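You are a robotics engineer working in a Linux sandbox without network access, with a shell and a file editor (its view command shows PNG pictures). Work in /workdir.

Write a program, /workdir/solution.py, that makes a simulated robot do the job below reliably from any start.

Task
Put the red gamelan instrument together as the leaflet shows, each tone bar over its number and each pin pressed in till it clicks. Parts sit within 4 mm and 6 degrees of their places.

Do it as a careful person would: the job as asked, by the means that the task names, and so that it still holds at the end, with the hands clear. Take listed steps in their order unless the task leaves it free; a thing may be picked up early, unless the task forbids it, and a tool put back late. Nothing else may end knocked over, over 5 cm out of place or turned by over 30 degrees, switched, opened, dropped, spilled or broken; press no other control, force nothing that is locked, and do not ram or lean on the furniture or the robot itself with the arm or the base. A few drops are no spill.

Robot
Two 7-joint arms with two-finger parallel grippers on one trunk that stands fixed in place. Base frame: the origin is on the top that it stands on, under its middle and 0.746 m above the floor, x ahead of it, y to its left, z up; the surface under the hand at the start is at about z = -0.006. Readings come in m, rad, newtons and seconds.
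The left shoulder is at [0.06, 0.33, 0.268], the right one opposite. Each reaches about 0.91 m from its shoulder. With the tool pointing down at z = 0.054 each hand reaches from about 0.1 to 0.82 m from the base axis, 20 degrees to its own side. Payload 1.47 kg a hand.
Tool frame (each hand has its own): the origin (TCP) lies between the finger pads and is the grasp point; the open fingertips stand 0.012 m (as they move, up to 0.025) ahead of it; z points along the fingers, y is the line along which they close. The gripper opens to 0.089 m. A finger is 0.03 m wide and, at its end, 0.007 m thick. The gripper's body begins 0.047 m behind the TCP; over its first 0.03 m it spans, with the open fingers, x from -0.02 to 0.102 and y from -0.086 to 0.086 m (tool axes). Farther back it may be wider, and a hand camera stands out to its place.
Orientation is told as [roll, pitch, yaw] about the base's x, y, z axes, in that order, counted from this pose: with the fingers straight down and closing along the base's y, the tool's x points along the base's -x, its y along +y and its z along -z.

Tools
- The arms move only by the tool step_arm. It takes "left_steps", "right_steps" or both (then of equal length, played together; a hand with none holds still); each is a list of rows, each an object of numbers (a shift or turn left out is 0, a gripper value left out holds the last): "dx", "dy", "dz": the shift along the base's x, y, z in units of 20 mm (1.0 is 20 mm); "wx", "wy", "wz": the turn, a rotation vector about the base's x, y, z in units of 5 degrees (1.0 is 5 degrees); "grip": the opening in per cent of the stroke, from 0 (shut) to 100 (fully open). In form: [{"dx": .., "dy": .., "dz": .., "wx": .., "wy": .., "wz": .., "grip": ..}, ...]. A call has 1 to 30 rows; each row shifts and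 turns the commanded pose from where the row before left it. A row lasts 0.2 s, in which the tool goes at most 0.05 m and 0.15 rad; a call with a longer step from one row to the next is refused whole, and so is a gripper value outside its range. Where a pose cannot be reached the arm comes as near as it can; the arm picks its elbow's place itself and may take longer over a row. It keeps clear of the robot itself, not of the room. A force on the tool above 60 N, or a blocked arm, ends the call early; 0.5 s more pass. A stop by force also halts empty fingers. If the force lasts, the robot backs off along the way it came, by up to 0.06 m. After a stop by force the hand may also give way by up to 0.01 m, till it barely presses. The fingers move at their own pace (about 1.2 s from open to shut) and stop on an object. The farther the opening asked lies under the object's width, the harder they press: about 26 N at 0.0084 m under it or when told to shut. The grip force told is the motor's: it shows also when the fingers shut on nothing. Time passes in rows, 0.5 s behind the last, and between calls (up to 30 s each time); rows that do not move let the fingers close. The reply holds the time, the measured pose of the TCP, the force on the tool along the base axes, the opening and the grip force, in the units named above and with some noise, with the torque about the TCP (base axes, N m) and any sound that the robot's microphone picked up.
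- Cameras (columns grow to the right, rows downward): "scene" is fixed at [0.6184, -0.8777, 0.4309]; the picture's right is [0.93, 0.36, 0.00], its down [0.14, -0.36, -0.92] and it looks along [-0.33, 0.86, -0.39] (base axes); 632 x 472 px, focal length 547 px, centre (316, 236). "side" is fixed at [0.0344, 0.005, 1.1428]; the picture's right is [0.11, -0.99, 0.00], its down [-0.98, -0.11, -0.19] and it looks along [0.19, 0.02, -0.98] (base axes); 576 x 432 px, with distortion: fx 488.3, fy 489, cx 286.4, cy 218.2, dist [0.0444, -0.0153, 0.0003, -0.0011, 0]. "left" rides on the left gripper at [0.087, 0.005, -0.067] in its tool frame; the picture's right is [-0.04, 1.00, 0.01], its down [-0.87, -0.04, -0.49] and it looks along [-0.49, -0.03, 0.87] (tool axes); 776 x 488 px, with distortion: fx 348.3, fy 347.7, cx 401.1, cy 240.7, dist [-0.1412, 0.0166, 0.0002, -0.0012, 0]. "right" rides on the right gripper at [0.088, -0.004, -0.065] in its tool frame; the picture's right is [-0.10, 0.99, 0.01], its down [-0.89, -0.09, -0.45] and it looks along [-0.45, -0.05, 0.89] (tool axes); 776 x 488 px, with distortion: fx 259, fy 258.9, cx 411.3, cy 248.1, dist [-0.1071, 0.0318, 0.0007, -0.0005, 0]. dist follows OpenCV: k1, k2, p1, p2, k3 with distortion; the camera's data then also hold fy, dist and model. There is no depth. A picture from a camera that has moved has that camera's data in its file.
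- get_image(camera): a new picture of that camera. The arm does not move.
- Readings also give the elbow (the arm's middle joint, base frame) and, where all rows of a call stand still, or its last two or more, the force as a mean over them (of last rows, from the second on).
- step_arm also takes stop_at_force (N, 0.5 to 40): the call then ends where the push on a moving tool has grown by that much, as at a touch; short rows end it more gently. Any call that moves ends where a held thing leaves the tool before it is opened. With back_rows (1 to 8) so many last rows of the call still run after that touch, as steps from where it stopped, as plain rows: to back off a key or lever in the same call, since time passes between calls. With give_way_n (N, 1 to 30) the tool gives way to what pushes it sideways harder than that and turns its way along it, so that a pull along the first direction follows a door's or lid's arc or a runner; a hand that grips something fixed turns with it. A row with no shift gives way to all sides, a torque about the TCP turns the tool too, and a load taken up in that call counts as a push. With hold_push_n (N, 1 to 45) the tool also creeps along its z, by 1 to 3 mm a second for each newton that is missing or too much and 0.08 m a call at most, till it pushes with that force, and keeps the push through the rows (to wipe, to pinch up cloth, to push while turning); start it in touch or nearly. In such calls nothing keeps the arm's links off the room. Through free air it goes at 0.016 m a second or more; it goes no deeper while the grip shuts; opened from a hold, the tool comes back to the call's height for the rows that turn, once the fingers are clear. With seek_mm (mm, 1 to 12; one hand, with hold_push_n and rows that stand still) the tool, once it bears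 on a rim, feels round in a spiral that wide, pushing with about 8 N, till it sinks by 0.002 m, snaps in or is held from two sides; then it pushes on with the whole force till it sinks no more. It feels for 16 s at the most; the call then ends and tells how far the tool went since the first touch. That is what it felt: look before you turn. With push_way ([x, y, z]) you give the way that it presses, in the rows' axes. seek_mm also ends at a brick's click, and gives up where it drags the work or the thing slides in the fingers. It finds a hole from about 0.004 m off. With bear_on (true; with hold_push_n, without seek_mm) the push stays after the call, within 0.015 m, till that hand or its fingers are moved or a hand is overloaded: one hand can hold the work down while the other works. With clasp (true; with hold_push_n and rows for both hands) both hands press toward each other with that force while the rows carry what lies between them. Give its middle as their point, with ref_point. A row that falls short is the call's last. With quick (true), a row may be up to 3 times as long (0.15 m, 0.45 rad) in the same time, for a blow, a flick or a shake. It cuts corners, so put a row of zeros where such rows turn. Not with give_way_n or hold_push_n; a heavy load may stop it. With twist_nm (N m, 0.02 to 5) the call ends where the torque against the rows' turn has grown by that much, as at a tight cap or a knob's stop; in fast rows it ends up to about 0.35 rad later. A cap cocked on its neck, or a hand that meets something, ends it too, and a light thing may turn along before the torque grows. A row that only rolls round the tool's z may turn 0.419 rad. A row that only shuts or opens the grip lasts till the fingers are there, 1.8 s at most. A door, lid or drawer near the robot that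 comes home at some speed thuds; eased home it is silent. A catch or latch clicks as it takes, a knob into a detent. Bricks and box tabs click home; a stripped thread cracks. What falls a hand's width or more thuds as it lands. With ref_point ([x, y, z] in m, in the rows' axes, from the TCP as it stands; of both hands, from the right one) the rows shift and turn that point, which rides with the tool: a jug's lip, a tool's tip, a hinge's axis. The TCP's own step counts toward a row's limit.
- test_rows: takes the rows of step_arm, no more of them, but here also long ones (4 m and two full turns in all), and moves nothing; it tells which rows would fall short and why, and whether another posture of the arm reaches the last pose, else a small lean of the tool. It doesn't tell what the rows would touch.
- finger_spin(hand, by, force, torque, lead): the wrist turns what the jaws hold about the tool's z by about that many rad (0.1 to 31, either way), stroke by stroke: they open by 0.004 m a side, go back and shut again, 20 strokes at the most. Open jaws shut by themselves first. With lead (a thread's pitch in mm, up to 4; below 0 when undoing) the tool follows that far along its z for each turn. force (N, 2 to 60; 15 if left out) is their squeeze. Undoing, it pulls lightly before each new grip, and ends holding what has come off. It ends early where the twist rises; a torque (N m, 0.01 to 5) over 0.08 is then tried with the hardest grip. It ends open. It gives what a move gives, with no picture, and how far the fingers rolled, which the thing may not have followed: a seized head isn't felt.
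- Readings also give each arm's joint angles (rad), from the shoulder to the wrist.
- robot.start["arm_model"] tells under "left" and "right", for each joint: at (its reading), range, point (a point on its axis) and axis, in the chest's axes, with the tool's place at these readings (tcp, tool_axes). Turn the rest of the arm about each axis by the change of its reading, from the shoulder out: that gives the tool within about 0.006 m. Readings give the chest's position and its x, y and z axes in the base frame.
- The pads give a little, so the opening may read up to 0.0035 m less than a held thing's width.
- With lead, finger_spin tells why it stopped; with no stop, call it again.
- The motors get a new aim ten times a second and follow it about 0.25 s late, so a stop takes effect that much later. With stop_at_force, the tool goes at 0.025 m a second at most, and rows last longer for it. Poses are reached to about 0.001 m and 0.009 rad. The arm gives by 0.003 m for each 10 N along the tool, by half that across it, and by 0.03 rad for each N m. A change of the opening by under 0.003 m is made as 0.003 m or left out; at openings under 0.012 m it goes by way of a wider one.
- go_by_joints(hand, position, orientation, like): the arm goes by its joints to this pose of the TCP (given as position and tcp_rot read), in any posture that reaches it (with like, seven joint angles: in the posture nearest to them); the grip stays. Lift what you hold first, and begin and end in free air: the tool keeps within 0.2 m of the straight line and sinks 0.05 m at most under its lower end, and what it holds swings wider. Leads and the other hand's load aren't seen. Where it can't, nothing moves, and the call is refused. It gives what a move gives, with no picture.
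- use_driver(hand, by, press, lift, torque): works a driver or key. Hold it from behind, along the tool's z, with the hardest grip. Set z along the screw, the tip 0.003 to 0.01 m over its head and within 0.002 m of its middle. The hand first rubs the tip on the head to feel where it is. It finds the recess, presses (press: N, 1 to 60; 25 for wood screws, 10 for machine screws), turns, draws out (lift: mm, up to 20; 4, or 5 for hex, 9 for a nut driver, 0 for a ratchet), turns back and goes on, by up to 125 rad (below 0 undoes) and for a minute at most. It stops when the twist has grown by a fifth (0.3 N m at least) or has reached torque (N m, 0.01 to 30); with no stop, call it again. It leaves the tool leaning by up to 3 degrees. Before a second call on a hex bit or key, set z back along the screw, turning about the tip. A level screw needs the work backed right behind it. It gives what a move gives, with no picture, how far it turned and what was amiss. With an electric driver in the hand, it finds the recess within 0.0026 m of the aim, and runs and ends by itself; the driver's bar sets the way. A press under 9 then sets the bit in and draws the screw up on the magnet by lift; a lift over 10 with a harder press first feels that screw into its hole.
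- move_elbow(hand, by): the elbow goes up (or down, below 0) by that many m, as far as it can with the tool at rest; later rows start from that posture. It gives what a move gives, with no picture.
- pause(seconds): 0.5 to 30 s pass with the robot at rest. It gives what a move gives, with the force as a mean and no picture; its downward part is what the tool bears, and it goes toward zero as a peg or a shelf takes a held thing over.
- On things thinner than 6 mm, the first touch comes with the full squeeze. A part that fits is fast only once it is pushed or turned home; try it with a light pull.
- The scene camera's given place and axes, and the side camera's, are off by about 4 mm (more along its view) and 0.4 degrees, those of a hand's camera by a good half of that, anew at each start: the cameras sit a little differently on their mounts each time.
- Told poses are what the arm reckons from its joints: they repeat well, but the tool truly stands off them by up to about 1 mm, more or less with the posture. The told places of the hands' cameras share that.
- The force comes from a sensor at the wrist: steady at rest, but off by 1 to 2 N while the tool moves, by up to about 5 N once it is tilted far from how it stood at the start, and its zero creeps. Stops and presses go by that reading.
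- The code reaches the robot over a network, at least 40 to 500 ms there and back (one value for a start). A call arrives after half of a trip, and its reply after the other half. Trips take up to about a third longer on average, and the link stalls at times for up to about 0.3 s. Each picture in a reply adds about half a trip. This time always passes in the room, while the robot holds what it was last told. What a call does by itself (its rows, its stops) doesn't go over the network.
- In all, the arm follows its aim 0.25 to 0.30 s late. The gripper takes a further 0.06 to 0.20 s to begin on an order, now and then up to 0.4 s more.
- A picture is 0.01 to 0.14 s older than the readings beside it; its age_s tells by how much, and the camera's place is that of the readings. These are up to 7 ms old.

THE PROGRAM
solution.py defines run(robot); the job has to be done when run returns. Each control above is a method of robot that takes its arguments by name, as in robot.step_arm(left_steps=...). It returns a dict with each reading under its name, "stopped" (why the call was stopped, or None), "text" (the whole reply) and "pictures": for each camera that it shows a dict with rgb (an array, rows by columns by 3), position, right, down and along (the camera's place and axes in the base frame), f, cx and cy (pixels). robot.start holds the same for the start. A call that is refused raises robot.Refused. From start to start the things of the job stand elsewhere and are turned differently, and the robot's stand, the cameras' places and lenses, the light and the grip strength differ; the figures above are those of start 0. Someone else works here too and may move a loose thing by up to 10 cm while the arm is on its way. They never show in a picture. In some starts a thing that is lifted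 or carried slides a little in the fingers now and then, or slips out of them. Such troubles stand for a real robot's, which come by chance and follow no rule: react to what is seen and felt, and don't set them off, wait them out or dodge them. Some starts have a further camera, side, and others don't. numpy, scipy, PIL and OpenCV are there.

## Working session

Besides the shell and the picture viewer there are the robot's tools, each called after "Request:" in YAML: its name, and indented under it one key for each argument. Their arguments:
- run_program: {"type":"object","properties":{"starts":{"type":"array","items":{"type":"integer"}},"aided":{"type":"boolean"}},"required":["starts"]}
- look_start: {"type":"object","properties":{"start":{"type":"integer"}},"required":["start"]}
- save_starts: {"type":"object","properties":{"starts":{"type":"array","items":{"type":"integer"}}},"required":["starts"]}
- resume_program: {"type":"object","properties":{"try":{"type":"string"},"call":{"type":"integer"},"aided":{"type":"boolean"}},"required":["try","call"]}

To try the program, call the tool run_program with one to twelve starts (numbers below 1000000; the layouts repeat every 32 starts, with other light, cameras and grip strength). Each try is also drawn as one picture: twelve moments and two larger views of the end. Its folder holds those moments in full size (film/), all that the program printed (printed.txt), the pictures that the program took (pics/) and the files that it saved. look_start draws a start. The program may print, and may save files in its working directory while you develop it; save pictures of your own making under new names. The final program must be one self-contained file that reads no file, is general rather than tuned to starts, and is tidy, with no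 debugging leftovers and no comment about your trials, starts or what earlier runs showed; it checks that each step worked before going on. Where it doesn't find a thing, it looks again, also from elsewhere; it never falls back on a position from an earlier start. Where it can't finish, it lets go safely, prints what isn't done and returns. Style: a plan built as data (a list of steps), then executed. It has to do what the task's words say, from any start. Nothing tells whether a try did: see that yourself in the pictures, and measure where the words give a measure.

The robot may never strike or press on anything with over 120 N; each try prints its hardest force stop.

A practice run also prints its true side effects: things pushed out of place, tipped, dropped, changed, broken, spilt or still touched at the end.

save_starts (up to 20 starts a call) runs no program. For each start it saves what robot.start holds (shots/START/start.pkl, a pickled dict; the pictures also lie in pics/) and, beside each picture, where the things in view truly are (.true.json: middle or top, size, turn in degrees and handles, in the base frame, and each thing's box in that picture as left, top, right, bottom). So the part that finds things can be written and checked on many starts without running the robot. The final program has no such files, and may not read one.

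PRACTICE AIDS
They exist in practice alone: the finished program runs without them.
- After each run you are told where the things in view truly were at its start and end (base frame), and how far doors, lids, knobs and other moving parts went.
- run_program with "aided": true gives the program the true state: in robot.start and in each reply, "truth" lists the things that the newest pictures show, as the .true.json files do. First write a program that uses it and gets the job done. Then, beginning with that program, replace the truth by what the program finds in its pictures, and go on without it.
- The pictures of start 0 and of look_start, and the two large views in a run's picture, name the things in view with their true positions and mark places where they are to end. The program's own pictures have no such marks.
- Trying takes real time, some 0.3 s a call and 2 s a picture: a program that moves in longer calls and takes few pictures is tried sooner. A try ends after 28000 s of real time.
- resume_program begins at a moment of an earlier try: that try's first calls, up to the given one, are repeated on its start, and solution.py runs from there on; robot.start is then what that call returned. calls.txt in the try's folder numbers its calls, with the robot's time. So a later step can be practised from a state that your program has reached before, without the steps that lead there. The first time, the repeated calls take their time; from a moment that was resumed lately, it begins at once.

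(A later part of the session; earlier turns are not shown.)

```bash
cd /workdir && cat src/60_body.py src/10_arm.py
```

```text
# --------------------------------------------------------------------------
# Moving and looking
# --------------------------------------------------------------------------

NOWHERE, EMPTY = np.array([[FAR, FAR, FAR, 0]]), 0.0015


class Body:
    """The robot's controls. Moves through free air are checked against the room and the robot."""

    def __init__(self, robot, room):
        self.robot, self.room, self.now, self.heard = robot, room, robot.start, ""
        self.arms = {hand: Arm(hand, robot.start) for hand in HANDS}
        self.loads, self.random = dict.fromkeys(HANDS), np.random.default_rng(0)
        self.mounts = {hand: inv(self.tool(hand)) @ self.look(hand).frame for hand in HANDS}

    def call(self, control, **arguments):
        widths = {hand: self.opening(hand) for hand, load in self.loads.items() if load}
        try:
            self.now = getattr(self.robot, control)(**arguments)
        except self.robot.Refused as refusal:
            raise NoWay(f"{control} was refused: {refusal}") from refusal
        self.heard += self.now.get("heard") or ""
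        for hand, width in widths.items():
            if self.opening(hand) < max(0.7 * width, EMPTY) or f"({hand} hand): the held thing left" in (self.now["stopped"] or ""):
                raise Slip(f"the {self.loads[hand].kind.name} slipped")

    def tool(self, hand):
        rot = Rotation.from_euler("xyz", self.now[f"{hand}_tcp_rot"]).as_matrix()
        return pose(rot @ TOOL_DOWN, self.now[f"{hand}_position"])

    def joints(self, hand):
        return np.array(self.now[f"{hand}_joint angles"])

    def opening(self, hand):
        return np.clip(self.now[f"{hand}_gripper_width"], 0, STROKE)

    def force(self, hand):
        return np.array(self.now[f"{hand}_contact_force"])

    def bulk(self, hand, q=None):
        """Balls round the arm's links, the hand and its load."""
        q = self.joints(hand)[None] if q is None else q
        balls, load = hand_balls(self.opening(hand)), self.loads[hand]
        if load:
            balls = np.concatenate([balls, np.c_[load.corners, np.full(8, MM)]])
        return np.concatenate([self.arms[hand].link_balls(q), place_balls(self.arms[hand].chain(q)[0], balls)], 1)

    def gap(self, hand, q, low=False):
        """How clear the postures are of all but the other arm; low leaves out the fingers and the clutter."""
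        balls = self.bulk(hand, q)
        floating = balls[:, :13] if low else balls
        if low:
            balls = np.concatenate([balls[:, :13], balls[:, 19:27]], 1)
        own = np.minimum(ball_gap(balls[:, 12:], self.arms[hand].column), ball_gap(balls[:, 12:], balls[:, :5]))
        return np.min([self.room.gap(balls), (floating[..., 2] - floating[..., 3]).min(1) - self.room.ceiling,
                       ball_gap(balls, np.concatenate([MAST, self.arms[OTHER[hand]].berth])), own - (0.008 if low else 0.015)], 0)

    def reach(self, hand, stages, low=False):
        """Postures for ways that pass through the stages' poses, and which ways are good."""
        q, good = self.arms[hand].solve(stages[0])
        good &= self.gap(hand, q) > 0.004
        postures = [q]
        for goals in stages[1:]:
            q = q.copy()
            if good.any():
                q[good], fine = self.arms[hand].solve(goals[good], q[good])
                good[good] = fine & (self.gap(hand, q[good], low) > 0.002) & (np.abs(q - postures[-1])[good].max(1) < 1.3)
            postures.append(q)
        return np.stack(postures, 1), good

    def effort(self, hand, postures):
        return np.abs(postures[:, 0] - self.joints(hand)).max(1) + 0.5 * np.abs(postures[:, :, 4]).max(1)

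    def hover(self, tools, load=None):
        """The tool poses, raised till the hand and its load are over the clutter."""
        balls = place_balls(tools, hand_balls(STROKE))
        lowest = np.minimum((balls[..., 2] - balls[..., 3]).min(-1), tools[..., 2, 3] - 0.033)
        if load:
            lowest = np.minimum(lowest, carry(tools, load.corners)[..., 2].min(-1))
        return shifted(tools, np.maximum(self.room.ceiling + 0.016 - lowest, 0)[..., None] * EZ)

    def leg_is_free(self, hand, starts, ends, mind_other):
        """For each leg: whether the joints can go straight, as go_by_joints asks, no nearer to things than its ends."""
        q = np.linspace(starts, ends, 21, axis=1)
        flat = q.reshape(-1, 7)
        gaps = self.gap(hand, flat)
        if mind_other:
            gaps = np.minimum(gaps, ball_gap(self.bulk(hand, flat), self.bulk(OTHER[hand])) - 0.05)
        gaps, way = gaps.reshape(q.shape[:2]), self.arms[hand].chain(flat)[0][:, :3, 3].reshape(len(q), -1, 3)
        return ((gaps.min(1) > np.minimum(gaps[:, [0, -1]].min(1) - 0.002, 0.002))
                & (way[..., 2].min(1) > way[:, [0, -1], 2].min(1) - 0.04)
                & (norm(way - np.linspace(way[:, 0], way[:, -1], 21, axis=1)).max(1) < 0.17))

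    def route(self, hand, goal, mind_other):
        """Postures that lead to the goal, by way of up to two others."""
        start, arm = self.joints(hand), self.arms[hand]
        if self.leg_is_free(hand, start[None], goal[None], mind_other)[0]:
            return [goal]
        for spread, count in itertools.product((0.15, 0.3, 0.5, 0.8), (1, 2)):
            vias = np.linspace(start, goal, count + 2)[1:-1] if count == 1 else np.array([start, goal])
            vias = vias + spread * (self.random.normal(size=(30, count, 7)) * [1, 1, 0, 1, 0.7, 0.7, 1] - [0, 1, 0, 0, 0, 0, 0])
            vias = np.clip(vias, arm.range[:, 0] + 0.15, arm.range[:, 1] - 0.15)
            ways = np.concatenate([np.tile(start, (30, 1, 1)), vias, np.tile(goal, (30, 1, 1))], 1)
            flat = vias.reshape(-1, 7)
            clear = (self.gap(hand, flat) > 0.02) & (flat[:, 3] > 0.75) & (np.abs(flat[:, 5]) > 0.35)
            if mind_other:
                clear &= ball_gap(self.bulk(hand, flat), self.bulk(OTHER[hand])) > 0.07
            ways = ways[clear.reshape(30, count).all(1)]
            for leg in range(count + 1):
                if len(ways):
                    ways = ways[self.leg_is_free(hand, ways[:, leg], ways[:, leg + 1], mind_other)]
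            if len(ways):
                return list(ways[np.abs(np.diff(ways, axis=1)).max(2).sum(1).argmin(), 1:])
        raise NoWay(f"the {hand} arm finds no free way")

    def swing(self, hand, q):
        tool = self.arms[hand].chain(q[None])[0][0]
        self.call("go_by_joints", hand=hand, position=tool[:3, 3].tolist(), like=q.tolist(),
                  orientation=Rotation.from_matrix(tool[:3, :3] @ TOOL_DOWN).as_euler("xyz").tolist())
        if self.now["stopped"]:
            raise Setback(f"the {hand} arm was stopped: {self.now['stopped']}")

    def follow(self, hand, route):
        """Goes from posture to posture; a leg that the robot refuses is tried in two halves."""
        for q in route:
            try:
                self.swing(hand, q)
            except NoWay:
                self.swing(hand, (self.joints(hand) + q) / 2)
                self.swing(hand, q)

    def park(self, hand, clear_of=NOWHERE, sight=NOWHERE):
        """Folds the arm away over its own foot, clear of these balls and, if it can, of the line of sight."""
        arm = self.arms[hand]
        radius, angle, z = combos((0.22, 0.3), np.arange(-30, 151, 15) * DEGREE, (0.36, 0.56))
        places = arm.shoulder * [1, 1, 0] + radius[:, None] * heading(angle * np.sign(arm.shoulder[1])) + z[:, None] * EZ
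        q, _ = arm.solve(pose(TOOL_DOWN, places))
        q[:, 6] = np.clip(self.joints(hand)[6], -2, 2)
        gaps = np.minimum(ball_gap(self.bulk(hand, q), clear_of), ball_gap(self.bulk(hand, q), self.bulk(OTHER[hand])))
        costs = (np.abs(angle - 0.7) + 2 * radius - z - 20 * np.minimum(gaps, 0.1) + FAR * (self.gap(hand, q) < 0.02)
                 - 8 * np.minimum(ball_gap(self.bulk(hand, q)[:, 8:], sight), 0.05))
        self.rise(hand)
        for goal in top_few(q[gaps > 0.015], -costs[gaps > 0.015], 8):
            with suppress(NoWay):
                return self.follow(hand, self.route(hand, goal, True))
        raise NoWay(f"the {hand} arm cannot get out of the way")

    def travel(self, hand, postures, sight=NOWHERE):
        """Goes to the first posture, with the other arm out of the way of all of them and of the line of sight."""
        self.rise(hand)
        route = self.route(hand, postures[0], False)
        stops = np.array([self.joints(hand), *route, *postures[1:]])
        balls = self.bulk(hand, np.linspace(stops[:-1], stops[1:], 12).reshape(-1, 7)).reshape(-1, 4)
        other = self.bulk(OTHER[hand])[0]
        if ball_gap(other, balls) < 0.075 or ball_gap(other[8:], sight) < 0:
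            self.park(OTHER[hand], balls, sight)
        self.follow(hand, route)

    def step(self, hand, twist, speed, **options):
        """Shifts and turns the tool's aim evenly; tells why it was stopped, if it was."""
        count = int(np.clip(np.ceil(max(norm(twist[:3]) / (0.2 * speed), norm(twist[3:]) / 0.11)), 1, 30))
        row = dict(zip(("dx", "dy", "dz", "wx", "wy", "wz"), (twist / np.repeat([0.02, 5 * DEGREE], 3) / count).tolist()))
        self.call("step_arm", **{f"{hand}_steps": [row] * count}, **options)
        return self.now["stopped"]

    def glide(self, hand, goal, speed=0.15, **options):
        return self.step(hand, twist_between(self.tool(hand), goal), speed, **options)

    def move(self, hand, goal, speed=0.15, **options):
        """A glide that has to get through."""
        if self.glide(hand, goal, speed, **options):
            raise Setback(f"the {hand} hand was stopped: {self.now['stopped']}")

    def rise(self, hand):
        tool = self.tool(hand)
        goal = self.hover(tool, self.loads[hand])
        if goal[2, 3] > tool[2, 3] + 0.008:
            self.move(hand, goal)

    def grip(self, hand, opening):
        if abs(self.opening(hand) - opening) > 0.001:
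            self.call("step_arm", **{f"{hand}_steps": [{"grip": float(np.clip(100 * opening / STROKE, 0, 100))}]})
        return self.opening(hand)

    def look(self, camera):
        """A new picture, with the robot, the trough and the leaflet marked as standing in its way."""
        solids, balls = list(self.room.screens), [MAST]
        for hand, arm in self.arms.items():
            solids += [Solid(carry(self.tool(hand), corners)) for corners in hand_boxes(self.opening(hand), 0.002)]
            bulk = self.bulk(hand)[0]
            balls += [arm.column, bulk[:13]] + [bulk[19:27]] * (hand != camera)
        view = View(camera, self.robot.get_image(camera=camera)["pictures"][camera], solids, np.concatenate(balls))
        if camera in self.room.camera_fixes:
            view.correct(*self.room.camera_fixes[camera])
        return view

    def sweep(self, hands, target, offsets):
        """Pictures of the target from places near these offsets from it, by the hand that gets there best."""
        dx, dy, dz, roll = combos((0, -0.05, 0.05, -0.11, 0.11), (0, -0.06, 0.06, -0.13, 0.13), (0, 0.06), around(12))
        aside, options = np.c_[dx, dy, dz], []
        for hand in hands:
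            eyes = target + np.array(offsets)[:, None] + aside
            tools = pose(axes(target - eyes, heading(roll)) @ turn(EX, -0.17), eyes) @ inv(self.mounts[hand])
            postures, good = self.reach(hand, tools)
            costs = (self.effort(hand, postures) + 40 * norm(aside) + self.random.random(len(good)) * 0.4
                     + 10 * max(norm((target - self.arms[hand].shoulder)[:2]), 0.45))
            options += [(costs[k], hand, postures[k], tools[:, k]) for k in top_few(np.flatnonzero(good), -costs[good], 2)]
        for _, hand, postures, tools in sorted(options, key=lambda option: option[0]):
            with suppress(NoWay):
                self.travel(hand, postures, np.linspace([*target, 0.12], [*(target + np.mean(offsets, 0)), 0.07], 5))
                views = [self.look(hand)]
                for tool in tools[1:]:
                    self.move(hand, tool)
                    views.append(self.look(hand))
                return views
        raise NoWay("no camera gets a view of the place")


# --------------------------------------------------------------------------
# The robot's body
# --------------------------------------------------------------------------

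TOOL_DOWN = np.diag([-1.0, 1.0, -1.0])
STROKE = 0.089
FINGER_HALF = 0.0155
MAST = np.array([[0.01, 0, z, 0.052] for z in (0.015, 0.05)] + [[x, 0, 0.1, 0.032] for x in (-0.07, -0.025, 0.02, 0.055)]
                + [[0.002 - 0.28 * h, 0, 0.13 + h, 0.028] for h in np.arange(0, 0.9, 0.04)])


def tip_reach(opening):
    """How far the fingertips stand ahead of the TCP; the fingers swing on 55 mm links."""
    return np.sqrt(0.055 ** 2 - (opening / 2 - 0.009) ** 2) - 0.0299


def hand_boxes(opening, margin):
    """Convex pieces of the fingers and the palm, in the tool frame."""
    half, tip, wide = opening / 2, tip_reach(opening), (-FINGER_HALF - margin, FINGER_HALF + margin)
    root = box(wide, (half - margin, half + 0.013 + 2 * margin), [tip - 0.04])
    finger = np.concatenate([root, box(wide, (half - margin, half + 0.008 + margin), [tip + margin])])
    link = np.concatenate([root, box(wide, (0, 0.06 + 0.6 * half + margin), (-0.042 - 0.3 * half, -0.075))])
    return [finger, link, finger * [1, -1, 1], link * [1, -1, 1], box((-0.027, 0.038), (-0.056, 0.056), (-0.044, -0.15))]


def hand_points(openings):
    """Points on the fingers, the palm and the camera for each opening, in the tool frame."""
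    half, tip = openings[:, None] / 2, tip_reach(openings)[:, None]
    out, back = np.array([(0, 0), (3, 0), (6, 0), (6, 7), (12, 13), (12, 21), (12, 30), (13, 39)]).T * MM
    share = np.linspace(0.2, 1, 5)
    y = np.c_[half + out, (1 - share) * (half + 0.013) + share * (0.058 + 0.68 * half)]
    z = np.c_[tip - back, (1 - share) * (tip - 0.039) + share * (-0.041 - 0.45 * half)]
    sides = [np.stack([np.full_like(y, x), side * y, z], -1) for x in np.linspace(-1, 1, 5) * FINGER_HALF for side in (1, -1)]
    palm = np.concatenate([box((-0.025, 0.005, 0.035), np.linspace(-0.053, 0.053, 5), [-0.046]),
                           box((0.075, 0.114), (-0.022, 0.022), [-0.066]), box([-0.058], (-0.018, 0.018), [-0.084])])
    return np.concatenate(sides + [np.broadcast_to(palm, (len(y),) + palm.shape)], 1)


def hand_balls(opening):
    """Balls (x, y, z, radius) that cover the hand, in the tool frame; the first six are the fingers'."""
    half = opening / 2
    pairs = [(0, half + 0.005, tip_reach(opening) - 0.012, 0.019), (0, half + 0.018, -0.022, 0.023),
             (0, 0.042 + 0.66 * half, -0.052, 0.02), (0.005, 0.025, -0.075, 0.037), (0, 0.015, -0.125, 0.042)]
    single = [(0, 0, -0.18, 0.05), (-0.042, 0, -0.103, 0.027), (0.094, 0, -0.083, 0.025), (0.06, 0, -0.11, 0.018)]
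    return np.array([(x, side * y, z, r) for x, y, z, r in pairs for side in (1, -1)] + single)


def place_balls(frames, balls):
    centres = carry(frames, balls[:, :3])
    return np.concatenate([centres, np.broadcast_to(balls[:, 3:], centres.shape[:-1] + (1,))], -1)


def ball_gap(a, b):
    """The least gap between two sets of balls."""
    a, b = a[..., :, None, :], b[..., None, :, :]
    return (norm(a[..., :3] - b[..., :3]) - a[..., 3] - b[..., 3]).min((-1, -2))


class Arm:
    """Kinematics and bulk of one arm. Postures come in stacks of shape (n, 7)."""

    def __init__(self, name, start):
        model, chest = start["arm_model"][name], np.array(start["chest position"])
        self.at, self.range = np.array(model["at"]), np.array(model["range"])
        self.points, self.axes = np.array(model["point"]) + chest, unit(model["axis"])
        tool_axes = np.array(model["tool_axes"])
        self.tool = pose(axes(tool_axes[2], tool_axes[0]), np.array(model["tcp"]) + chest)
        self.sense = np.sign(self.axes[0, 2])
        self.shoulder = self.points[0]
        self.column = np.array([[*self.shoulder[:2], z, 0.056] for z in np.arange(0, 0.29, 0.04)])
        plate, flange = box((-0.077, 0.077), (-0.067, 0.067), (-0.03, 0.001)), circle(0.064, 16) + [0.014 * EZ, 0 * EZ]
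        self.foot = [Solid(corners.reshape(-1, 3) + [*self.shoulder[:2], 0]) for corners in (plate, flange)]
        self.berth = np.concatenate([self.column, [[*self.shoulder, 0.125]]])

    def chain(self, q):
        """The tool's pose, and each joint's point and axis."""
        link, points, joint_axes = np.tile(np.eye(4), (len(q), 1, 1)), [], []
        for point, axis, angle in zip(self.points, self.axes, (q - self.at).T):
            points.append(carry(link, point))
            joint_axes.append(link[:, :3, :3] @ axis)
            rot = turn(axis, angle)
            link = link @ pose(rot, point - rot @ point)
        return link @ self.tool, np.stack(points, 1), np.stack(joint_axes, 1)

    def solve(self, goals, seed=None):
        """Elbow-up postures for the tool poses, and which of them are good."""
        if seed is None:
            wrist = carry(goals, -0.25 * EZ) - self.shoulder
            q = np.tile([0, -0.1, 0, 2.0, 0, 1.1, 0], (len(goals), 1)).astype(float)
            q[:, 0] = self.sense * np.arctan2(wrist[:, 1], wrist[:, 0])
        else:
            q = np.array(np.broadcast_to(seed, (len(goals), 7)))
        moving, todo = [0, 1, 3, 4, 5], np.arange(len(q))
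        for _ in range(30):
            tool, points, joint_axes = self.chain(q[todo])
            tcp, z = tool[:, None, :3, 3], tool[:, None, :3, 2]
            error = np.concatenate([goals[todo, :3, 3] - tcp[:, 0], 0.3 * (goals[todo, :3, 2] - z[:, 0])], 1)
            jac = np.concatenate([np.cross(joint_axes, tcp - points), 0.3 * np.cross(joint_axes, z)], 2)[:, moving]
            step = np.linalg.solve(jac @ jac.transpose(0, 2, 1) + 1e-4 * np.eye(5), jac @ error[..., None])[..., 0]
            q[np.ix_(todo, moving)] += step / np.maximum(1, np.abs(step).max(1, keepdims=True) / 0.35)
            q[:, :6] = np.clip(q[:, :6], self.range[:6, 0] + 0.03, self.range[:6, 1] - 0.03)
            todo = todo[norm(error) > 2e-4]
            if not len(todo):
                break
        tool, _, joint_axes = self.chain(q)
        have, want = tool[:, :3, 0], goals[:, :3, 0]
        q[:, 6] += np.arctan2(np.sum(np.cross(have, want) * joint_axes[:, 6], 1), np.sum(have * want, 1))
        if seed is None:
            q[:, 6] = (q[:, 6] + np.pi) % (2 * np.pi) - np.pi
        good = (np.abs(q[:, 6]) < self.range[6, 1] - 0.12) & (q[:, 3] > 0.55)
        good &= (np.abs(q[:, 5]) > 0.3) | (np.abs(q[:, 4]) < 0.2)
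        good[todo] = False
        return q, good

    def link_balls(self, q):
        """Balls that cover the links; the first five are the upper arm's."""
        _, p, a = self.chain(q)
        upper, fore = p[:, 2] - p[:, 1], self.sense * a[:, 4]
        balls = [(p[:, 1] + 0.06 * a[:, 1], 0.06), (p[:, 1] + 0.2 * upper + 0.065 * a[:, 1], 0.055),
                 (p[:, 1] + 0.4 * upper + 0.03 * a[:, 1], 0.075), (p[:, 1] + 0.62 * upper, 0.055),
                 (p[:, 1] + 0.82 * upper - 0.015 * a[:, 3], 0.055), (p[:, 3], 0.06), (p[:, 3] - 0.06 * a[:, 3], 0.055),
                 (p[:, 4] - 0.26 * fore - 0.04 * a[:, 3], 0.065), (p[:, 4] - 0.18 * fore, 0.05),
                 (p[:, 4] - 0.1 * fore - 0.02 * a[:, 5], 0.06), (p[:, 4], 0.055), (p[:, 4] - 0.045 * a[:, 5], 0.05),
                 (p[:, 6] - 0.09 * self.sense * a[:, 6], 0.055)]
        return np.stack([np.c_[centre, np.full(len(q), radius)] for centre, radius in balls], 1)
```

```bash
cd /workdir && cat src/00_geometry.py src/20_view.py src/25_shape.py src/30_trough.py
```

```text
import itertools
from collections import Counter, namedtuple
from contextlib import suppress

import cv2
import numpy as np
from scipy import ndimage
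from scipy.spatial import ConvexHull, KDTree
from scipy.spatial.transform import Rotation

MM, DEGREE, FAR = 0.001, np.pi / 180, 9.0
HANDS = ("left", "right")
OTHER = {"left": "right", "right": "left"}
EX, EY, EZ = np.eye(3)


class Setback(Exception):
    """A step did not work out; it may be tried again. This uses up so many of its attempts."""
    attempts = 1


class Missing(Setback):
    """A part was not found anywhere on the table."""
    attempts = 4


class Slip(Setback):
    """A part has left the hand that held it."""


class NoWay(Setback):
    """An arm cannot get to where it was to go."""


# --------------------------------------------------------------------------
# Geometry. Poses are 4 x 4 matrices; all helpers take stacks of them, too.
# --------------------------------------------------------------------------

def norm(v):
    return np.linalg.norm(v, axis=-1)


def unit(v):
    v = np.asarray(v, float)
    return v / np.maximum(norm(v), 1e-12)[..., None]


def pose(rot=np.eye(3), at=(0, 0, 0)):
    rot, at = np.asarray(rot), np.asarray(at)
    out = np.zeros(np.broadcast_shapes(rot.shape[:-2], at.shape[:-1]) + (4, 4))
    out[..., :3, :3], out[..., :3, 3], out[..., 3, 3] = rot, at, 1
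    return out


def inv(frames):
    return np.linalg.inv(frames)


def carry(frames, points):
    """Points given in the frames, told in the frames' parent."""
    return np.asarray(points) @ np.swapaxes(frames[..., :3, :3], -1, -2) + (
        frames[..., None, :3, 3] if np.ndim(points) > 1 else frames[..., :3, 3])


def shifted(frames, by):
    return pose(at=by) @ frames


def turn(axis, angle):
    """Rotation matrices about unit axes."""
    k = np.cross(np.eye(3), np.asarray(axis, float)[..., None, :])
    angle = np.asarray(angle, float)[..., None, None]
    return np.eye(3) + np.sin(angle) * k + (1 - np.cos(angle)) * k @ k


def axes(z, x):
    """Rotation matrices with the given z axis and an x axis as near as can be to x."""
    z = unit(z)
    y = unit(np.cross(z, x))
    return np.stack(np.broadcast_arrays(np.cross(y, z), y, z), -1)


def nudge(twist):
    """The pose that shifts by twist[:3] and turns by the rotation vector twist[3:6]."""
    return pose(turn(unit(twist[..., 3:6]), norm(twist[..., 3:6])), twist[..., :3])


def twist_between(start, goal):
    """The shift and the rotation vector, in the room's axes, that take one pose to another."""
    return np.r_[goal[:3, 3] - start[:3, 3], Rotation.from_matrix(goal[:3, :3] @ start[:3, :3].T).as_rotvec()]


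def heading(angle):
    return np.stack([np.cos(angle), np.sin(angle), np.zeros_like(angle)], -1)


def angle_between(a, b):
    trace = np.sum(a[..., :3, :3] * b[..., :3, :3], axis=(-1, -2))
    return np.arccos(np.clip((trace - 1) / 2, -1, 1))


def combos(*values):
    """All combinations of the values, as one array for each argument."""
    return [g.ravel() for g in np.meshgrid(*values, indexing="ij")]


def around(count):
    return np.arange(count) * 2 * np.pi / count


def box(xs, ys, zs):
    return np.stack(combos(xs, ys, zs), 1).astype(float)


class Solid:
    """A convex body, given by points."""

    def __init__(self, points):
        hull = ConvexHull(points)
        self.corners = np.asarray(points)[hull.vertices]
        planes = np.unique(hull.equations.round(6), axis=0)
        self.normals, self.offsets = planes[:, :3], planes[:, 3]

    def distance(self, points):
        """A lower bound of the distance; below 0 inside."""
        return (points @ self.normals.T + self.offsets).max(-1)

    def hit(self, eye, rays):
        """How far each ray goes before it meets the body."""
        slope = rays @ self.normals.T
        cross = -(self.normals @ eye + self.offsets) / np.where(np.abs(slope) < 1e-9, 1e-9, slope)
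        enter, leave = np.where(slope < 0, cross, 0).max(-1), np.where(slope >= 0, cross, FAR).min(-1)
        return np.where(np.maximum(enter, 0) < leave, enter, FAR)


# --------------------------------------------------------------------------
# Pictures, and fitting shapes to them
# --------------------------------------------------------------------------

RED, GREEN, BLUE = np.eye(3)


def pick(image, pixels):
    """The image's values at the pixels, interpolated."""
    flat = pixels.reshape(-1, 2).astype(np.float32)
    padded = np.resize(flat, (len(flat) // 512 + 1, 512, 2))
    values = cv2.remap(image, padded, None, cv2.INTER_LINEAR, borderMode=cv2.BORDER_REPLICATE)
    return values.reshape((-1,) + image.shape[2:])[:len(flat)].reshape(pixels.shape[:-1] + image.shape[2:])


class View:
    """A picture with its camera, and how far it sees before a known solid or ball is in the way."""

    def __init__(self, camera, picture, solids, balls):
        self.camera = camera
        self.rgb = cv2.GaussianBlur(picture["rgb"].astype(np.float32), (0, 0), 0.6)
        self.log = np.log(self.rgb + 12)
        self.size = np.array(self.rgb.shape[1::-1])
        self.frame = pose(axes(picture["along"], picture["right"]), picture["position"])
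        self.focal = np.array([picture["f"], picture.get("fy", picture["f"])])
        self.centre = np.array([picture["cx"], picture["cy"]])
        self.lens = picture.get("dist", np.zeros(5))
        r2 = np.arange(0, 6, 0.02)
        self.rim = r2[np.cumprod(1 + 3 * self.lens[0] * r2 + 5 * self.lens[1] * r2 ** 2 > 0.25) > 0][-1]
        self.fan = self.rays(np.stack(np.meshgrid(*(np.arange(1.5, n + 4, 4) for n in self.size)), -1))
        along = self.fan @ (balls[:, :3] - self.eye).T
        chord = along ** 2 - norm(balls[:, :3] - self.eye) ** 2 + balls[:, 3] ** 2
        self.depth = np.where((chord > 0) & (along > 0), along - np.sqrt(np.abs(chord)), FAR).min(-1)
        self.block(solids)

    def correct(self, fix, gains):
        self.frame, self.fan = self.frame @ fix, self.fan @ (self.frame @ fix @ inv(self.frame))[:3, :3].T
        self.log = np.log(self.rgb * np.float32(gains) + 12)

    def block(self, solids):
        for solid in solids:
            self.depth = np.minimum(self.depth, solid.hit(self.eye, self.fan))

    @property
    def eye(self):
        return self.frame[:3, 3]

    def bend(self, xy):
        k1, k2, p1, p2, k3 = self.lens
        x, y = xy[..., 0], xy[..., 1]
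        r2 = x * x + y * y
        gain = 1 + r2 * (k1 + r2 * (k2 + r2 * k3)) + 2 * (p1 * y + p2 * x)
        return np.stack([x * gain + p2 * r2, y * gain + p1 * r2], -1)

    def project(self, points):
        local = (points - self.eye) @ self.frame[:3, :3]
        xy = local[..., :2] / np.maximum(local[..., 2:], 1e-4)
        inside = (xy * xy).sum(-1, keepdims=True) < self.rim
        return np.where(inside, self.bend(xy * inside) * self.focal + self.centre, -1e3)

    def rays(self, pixels):
        xy = want = (np.asarray(pixels) - self.centre) / self.focal
        for _ in range(20):
            xy = np.clip(xy + want - self.bend(xy), -2.5, 2.5)
        return unit(xy @ self.frame[:3, :2].T + self.frame[:3, 2])

    def at_height(self, pixels, z):
        rays = self.rays(pixels)
        return self.eye + rays * ((z - self.eye[2]) / np.minimum(rays[..., 2], -1e-3))[..., None]

    def sees(self, points, pixels=None):
        pixels = self.project(points) if pixels is None else pixels
        within = np.clip(pixels, 4, self.size - 5)
        cells = within.astype(int) // 4
        return (within == pixels).all(-1) & (norm(points - self.eye) < self.depth[cells[..., 1], cells[..., 0]] + 0.008)

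    def colour(self, points):
        return pick(self.log, self.project(points))


def outline(corners, step, closed=True):
    """Short segments (n, 2, 3) along a polygon in the plane z = 0; its inside lies to their left."""
    corners = np.c_[np.asarray(corners, float), np.zeros(len(corners))]
    segments = []
    for a, b in zip(corners, np.roll(corners, -1, 0)[:len(corners) - (not closed)]):
        points = np.linspace(a, b, max(round(norm(b - a) / step), 1) + 1)
        segments.append(np.stack([points[:-1], points[1:]], 1))
    return np.concatenate(segments)


def rectangle(half_x, half_y, step):
    return outline([(-half_x, -half_y), (half_x, -half_y), (half_x, half_y), (-half_x, half_y)], step)


def circle(radius, count):
    return outline(radius / np.cos(np.pi / count) * heading(around(count))[:, :2], 1.0)


def find_edges(view, segments, tints, reach):
    """For each segment: the nearest clear edge within reach (pixels), its normal and a weight.

    A segment's tint is the mix of colours that is higher inside.
    """
    ends = view.project(segments)
    normal = unit(ends[:, 1] - ends[:, 0])[:, ::-1] * [-1, 1]
    steps = np.arange(-reach - 1.5, reach + 1.6, 0.5)
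    profile = np.sqrt(pick(view.rgb, ends.mean(1)[:, None] + steps[:, None] * normal[:, None]) + 20)
    change = profile[:, :-4] - profile[:, 4:]
    agrees = (unit(change / profile[:, 2:-2]) * unit(tints)[:, None]).sum(-1)
    strength = norm(change) * np.clip(0.15 + agrees, 0, 0.7)
    before, at, after = strength[:, :-2], strength[:, 1:-1], strength[:, 2:]
    peaks = at * (at >= before) * (at > after)
    best = np.arange(len(at)), np.argmax(peaks * np.exp(-0.7 * (steps[3:-3] / reach) ** 2), 1)
    offset = steps[3:-3][best[1]] + 0.25 * (after - before)[best] / np.maximum((2 * at - before - after)[best], 1e-6)
    weight = np.clip(peaks[best] - 0.2, 0, 1) * view.sees(segments.mean(1))
    return ends.mean(1) + (offset * (weight > 0))[:, None] * normal, normal, weight


def fit_edges(views, model, tints, spread, reaches):
    """Fits model(params, view), which gives segments, to the pictures' edges.

    The params start at zero and are expected within spread. Returns them, and the share of the
    segments in sight that lie on an edge.
    """
    spread = np.asarray(spread, float)
    params = np.zeros(len(spread))
    for reach in reaches:
        misses, slopes, weights = [], [], []
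        for view in views:
            edges, normal, weight = find_edges(view, model(params, view), tints, reach)
            trials = [params, *(params + np.diag(1e-3 * spread))]
            pixels = view.project(np.array([model(trial, view).mean(1) for trial in trials]))
            miss = ((edges - pixels) * normal).sum(-1)
            misses.append(miss[0])
            slopes.append((miss[0] - miss[1:]).T * 1e3)
            weights.append(weight * (np.abs(miss[0] - miss[1:]).max(0) < 0.5))
        miss, slope, weight = (np.concatenate(v) for v in (misses, slopes, weights))
        step = np.zeros(len(spread))
        for width in np.geomspace(reach, 0.2 * reach + 0.1, 6):
            weighted = slope.T * weight / (1 + ((miss - slope @ step) / width) ** 2) ** 2
            step = np.linalg.solve(weighted @ slope + np.eye(len(step)), weighted @ miss - params / spread)
        params = params + step * spread
    in_sight = sum(view.sees(model(params, view).mean(1)).sum() for view in views)
    return params, np.sum((weight > 0.1) & (np.abs(miss - slope @ step) < 1)) / max(in_sight, 8)


class Paint:
    """A surface colour: the mix (tint) in which it stands out, and its bounds.

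    The bounds are those of a third of the log brightness, log red/green and log green/blue.
    A middling paint has more of its tint than some backgrounds, and less than others.
    """
    MEASURES = np.array([[1 / 9, 1, 0], [1 / 9, -1, 1], [1 / 9, 0, -1]])

    def __init__(self, tint, low=(-FAR,) * 3, high=(FAR,) * 3, middling=False):
        self.tint, self.low, self.high, self.middling = map(np.array, (tint, low, high, middling))

    def suits(self, colours):
        measures = colours @ self.MEASURES
        return np.clip(1 - np.maximum(self.low - measures, measures - self.high).max(-1) / 0.15, 0, 1)


class Shape:
    """How a thing looks: outlines in its xy plane, drawn out along z or, if round, spun about y.

    Each piece is (segments, paint, depth, half, wall): how far the paint reaches inward, half the
    piece's thickness, and whether it is a wall rather than a mark on the two faces. Pieces of the
    sunk paint may be hidden while the thing stands up; trust rates them by the others and by how upright it is.
    """

    def __init__(self, pieces, scale=1.0, is_round=False, lenience=0.05, sunk=None, trust=lambda others, up: 0):
        self.is_round, self.lenience, self.trust = is_round, lenience, trust
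        self.sunk = np.array([piece[1] is sunk for piece in pieces])
        self.segments = scale * np.concatenate([piece[0] for piece in pieces])
        paints, depth, self.wall = (np.array([p[k] for p in pieces for _ in p[0]]) for k in (1, 2, 4))
        half = np.concatenate([np.broadcast_to(p[3], p[0].shape[:2]) for p in pieces])
        self.paint = Paint(*zip(*((p.tint, p.low, p.high, p.middling) for p in paints)))
        self.depth, self.half = scale * depth, scale * half
        self.middles, self.lengths = self.segments.mean(1), norm(self.segments[:, 1] - self.segments[:, 0])
        self.normals = np.cross(self.segments[:, 1] - self.segments[:, 0], EZ)
        joined = norm(self.segments[:, 0] - np.roll(self.segments[:, 1], 1, 0)) < 1e-6
        self.joins = np.arange(len(joined))[:, None] - np.c_[joined, 0 * joined]
        self.centre = (self.middles.min(0) + self.middles.max(0)) / 2
        self.radius = norm(self.middles - self.centre).max()
        self.members = np.repeat(np.eye(len(pieces)), [len(piece[0]) for piece in pieces], 0)
        self.members /= self.members.sum(0)

    def edges(self, frames, eye):
        """The segments that show from the eye."""
        if self.is_round:
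            spun = axes(frames[..., :3, 1], eye - frames[..., :3, 3])[..., [1, 2, 0]]
            frames = pose(spun, frames[..., :3, 3])
        eye = (eye - frames[..., None, :3, 3]) @ frames[..., :3, :3]
        front = np.where(eye[..., 2] >= 0, 1, -1)
        wall_shows = self.wall & (((eye - self.middles) * self.normals).sum(-1) > 0)
        z = self.half * np.where(wall_shows, -front, front)[..., self.joins]
        local = self.segments + z[..., None] * EZ
        local = np.where(front[..., None, None] > 0, local, local[..., ::-1, :])
        return carry(frames, local.reshape(local.shape[:-3] + (-1, 3))).reshape(local.shape)

    def match(self, views, frames, width):
        """How well the pictures show the thing at each pose, up to 1; every piece has to show."""
        total, count = np.zeros(frames.shape[:-2] + (1,)), 0.15
        for view in views:
            segments = self.edges(frames, view.eye)
            ends = view.project(segments)
            middle, along = (ends[..., 0, :] + ends[..., 1, :]) / 2, ends[..., 1, :] - ends[..., 0, :]
            zoom = view.focal[0] / norm(frames[..., None, None, :3, 3] - view.eye)
            outward = unit(along)[..., ::-1] * [-1, 1] * zoom
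            inside = pick(view.log, middle - outward * np.minimum(width, self.depth)[:, None])
            contrast = ((inside - pick(view.log, middle + outward * width)) * self.paint.tint).sum(-1)
            shows = np.maximum(np.tanh(np.where(self.paint.middling, np.abs(contrast), contrast)), -0.2) * self.paint.suits(inside)
            seen = view.sees(segments[..., 0, :], middle) * norm(along) / (zoom[..., 0] * self.lengths)
            total, count = total + (shows * seen) @ self.members, count + seen @ self.members
        shares = np.maximum(total / count, 0 * self.sunk)
        credit = self.sunk * self.trust(shares[..., ~self.sunk].mean(-1, keepdims=True), frames[..., 2, 1:2])
        return np.exp(np.log(np.maximum(shares, credit) + self.lenience).mean(-1)) - self.lenience

    def climb(self, views, frames, widths, freedom=np.ones(6)):
        """Moves each pose to where it matches best, in random steps along the room's axes."""
        random = np.random.default_rng(0)
        for width in widths:
            twists = random.normal(size=(40, 6)) * freedom * np.repeat([0.6 * width, width / self.radius], 3)
            twists *= random.random((40, 6)) < np.linspace(0, 0.7, 40)[:, None] ** 0.5
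            pivots = pose(at=carry(frames, self.centre))[:, None]
            trials = pivots @ nudge(twists) @ inv(pivots) @ frames[:, None]
            scores = self.match(views, trials, width)
            frames = trials[np.arange(len(frames)), scores.argmax(1)]
        return frames, scores.max(1)

    def fit(self, views, frame, spread, reaches=(4, 3, 2, 2)):
        """The pose near frame that fits the pictures' edges, and the share of edges that it meets."""
        twist, share = fit_edges(views, lambda t, view: self.edges(frame @ nudge(t), view.eye), self.paint.tint, spread, reaches)
        return frame @ nudge(twist), share


def best_views(views, points, count):
    """The views that show the points most fully, nearly and steeply."""
    ways = [view.eye - points.mean(0) for view in views]
    merits = [view.sees(points).mean() ** 3 * unit(way)[2] ** 2 / norm(way) for view, way in zip(views, ways)]
    return [views[k] for k in np.argsort(merits)[::-1][:count] if merits[k] > 0.2 * max(merits)]


def top_few(frames, scores, count):
    return frames[np.argsort(-scores)[:count]]


# --------------------------------------------------------------------------
# The things' shapes at scale 1. The trough's frame lies in the middle of its
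# top: x runs from place 1 to place 7, y from the sockets to the posts.
# --------------------------------------------------------------------------

TROUGH_HALF, TROUGH_HEIGHT, MORTISE_X, PIN_ENGAGED = (0.245, 0.075), 0.0555, 0.222, 0.0135
BAR_X = (np.arange(7) - 3) * 0.058
BAR_HOLE_Y = np.linspace(0.054, 0.033, 7)


def trough_shape():
    pits = [rectangle(0.1997, 0.0138, 0.02)]
    pits += [rectangle(0.009, 0.0141, 0.005) + [x, 0, 0] for x in (-MORTISE_X, MORTISE_X)]
    pits += [rectangle(0.0027, 0.0027, 0.003) + [x, -y, 0] for x, y in zip(BAR_X, BAR_HOLE_Y)]
    rope = rectangle(0.196, 0.0031, 0.018) + [0, 0, 0.0037]
    ropes = [rope + side * (0.0335 - 0.0604 * rope[..., :1]) * EY for side in (1, -1)]
    return Shape([(rectangle(*TROUGH_HALF, 0.015), Paint(2 * RED), 0.02, 0, False),
                  (np.concatenate(pits), Paint(-2 * RED), 0.003, 0, False),
                  (np.concatenate(ropes), Paint(2 * GREEN), 0.003, 0, False)])


TROUGH = trough_shape()
TROUGH_TOP = Shape([(rectangle(*TROUGH_HALF, 0.04), Paint(RED - GREEN), 0.015, 0, False),
                    (rectangle(*TROUGH_HALF, 0.04), Paint(RED), 0.015, 0, False)])
LEAFLET = Shape([(rectangle(0.21, 0.151, 0.03) + 0.151 * EY, Paint(RED + 0.5 * BLUE), 0.008, 0, False)])
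LEAFLET_SLOPE = 60 * DEGREE
PAPER = np.array([0.043, 0.017, -0.06])
TABLE_HALF = (0.425, 0.65)
TABLE = Shape([(rectangle(*TABLE_HALF, 0.04), Paint((-3, 1.5, 1.5)), 0.03, 0, False)])


def trough_boxes():
    """The trough's body, its front shelf, the two cradles and the posts."""
    return ([box((-0.245, 0.245), (-0.075, 0.075), (-0.07, 0)), box((-0.085, 0.085), (-0.127, 0), (-0.07, -0.042))]
            + [box((x - 0.005, x + 0.005), (-0.121, -0.095), (-0.07, -0.014)) for x in (-0.035, 0.035)]
            + [box((-0.003, 0.003), (-0.003, 0.003), (0, 0.023)) + [x, y, 0] for x, y in zip(BAR_X, BAR_HOLE_Y)])
```

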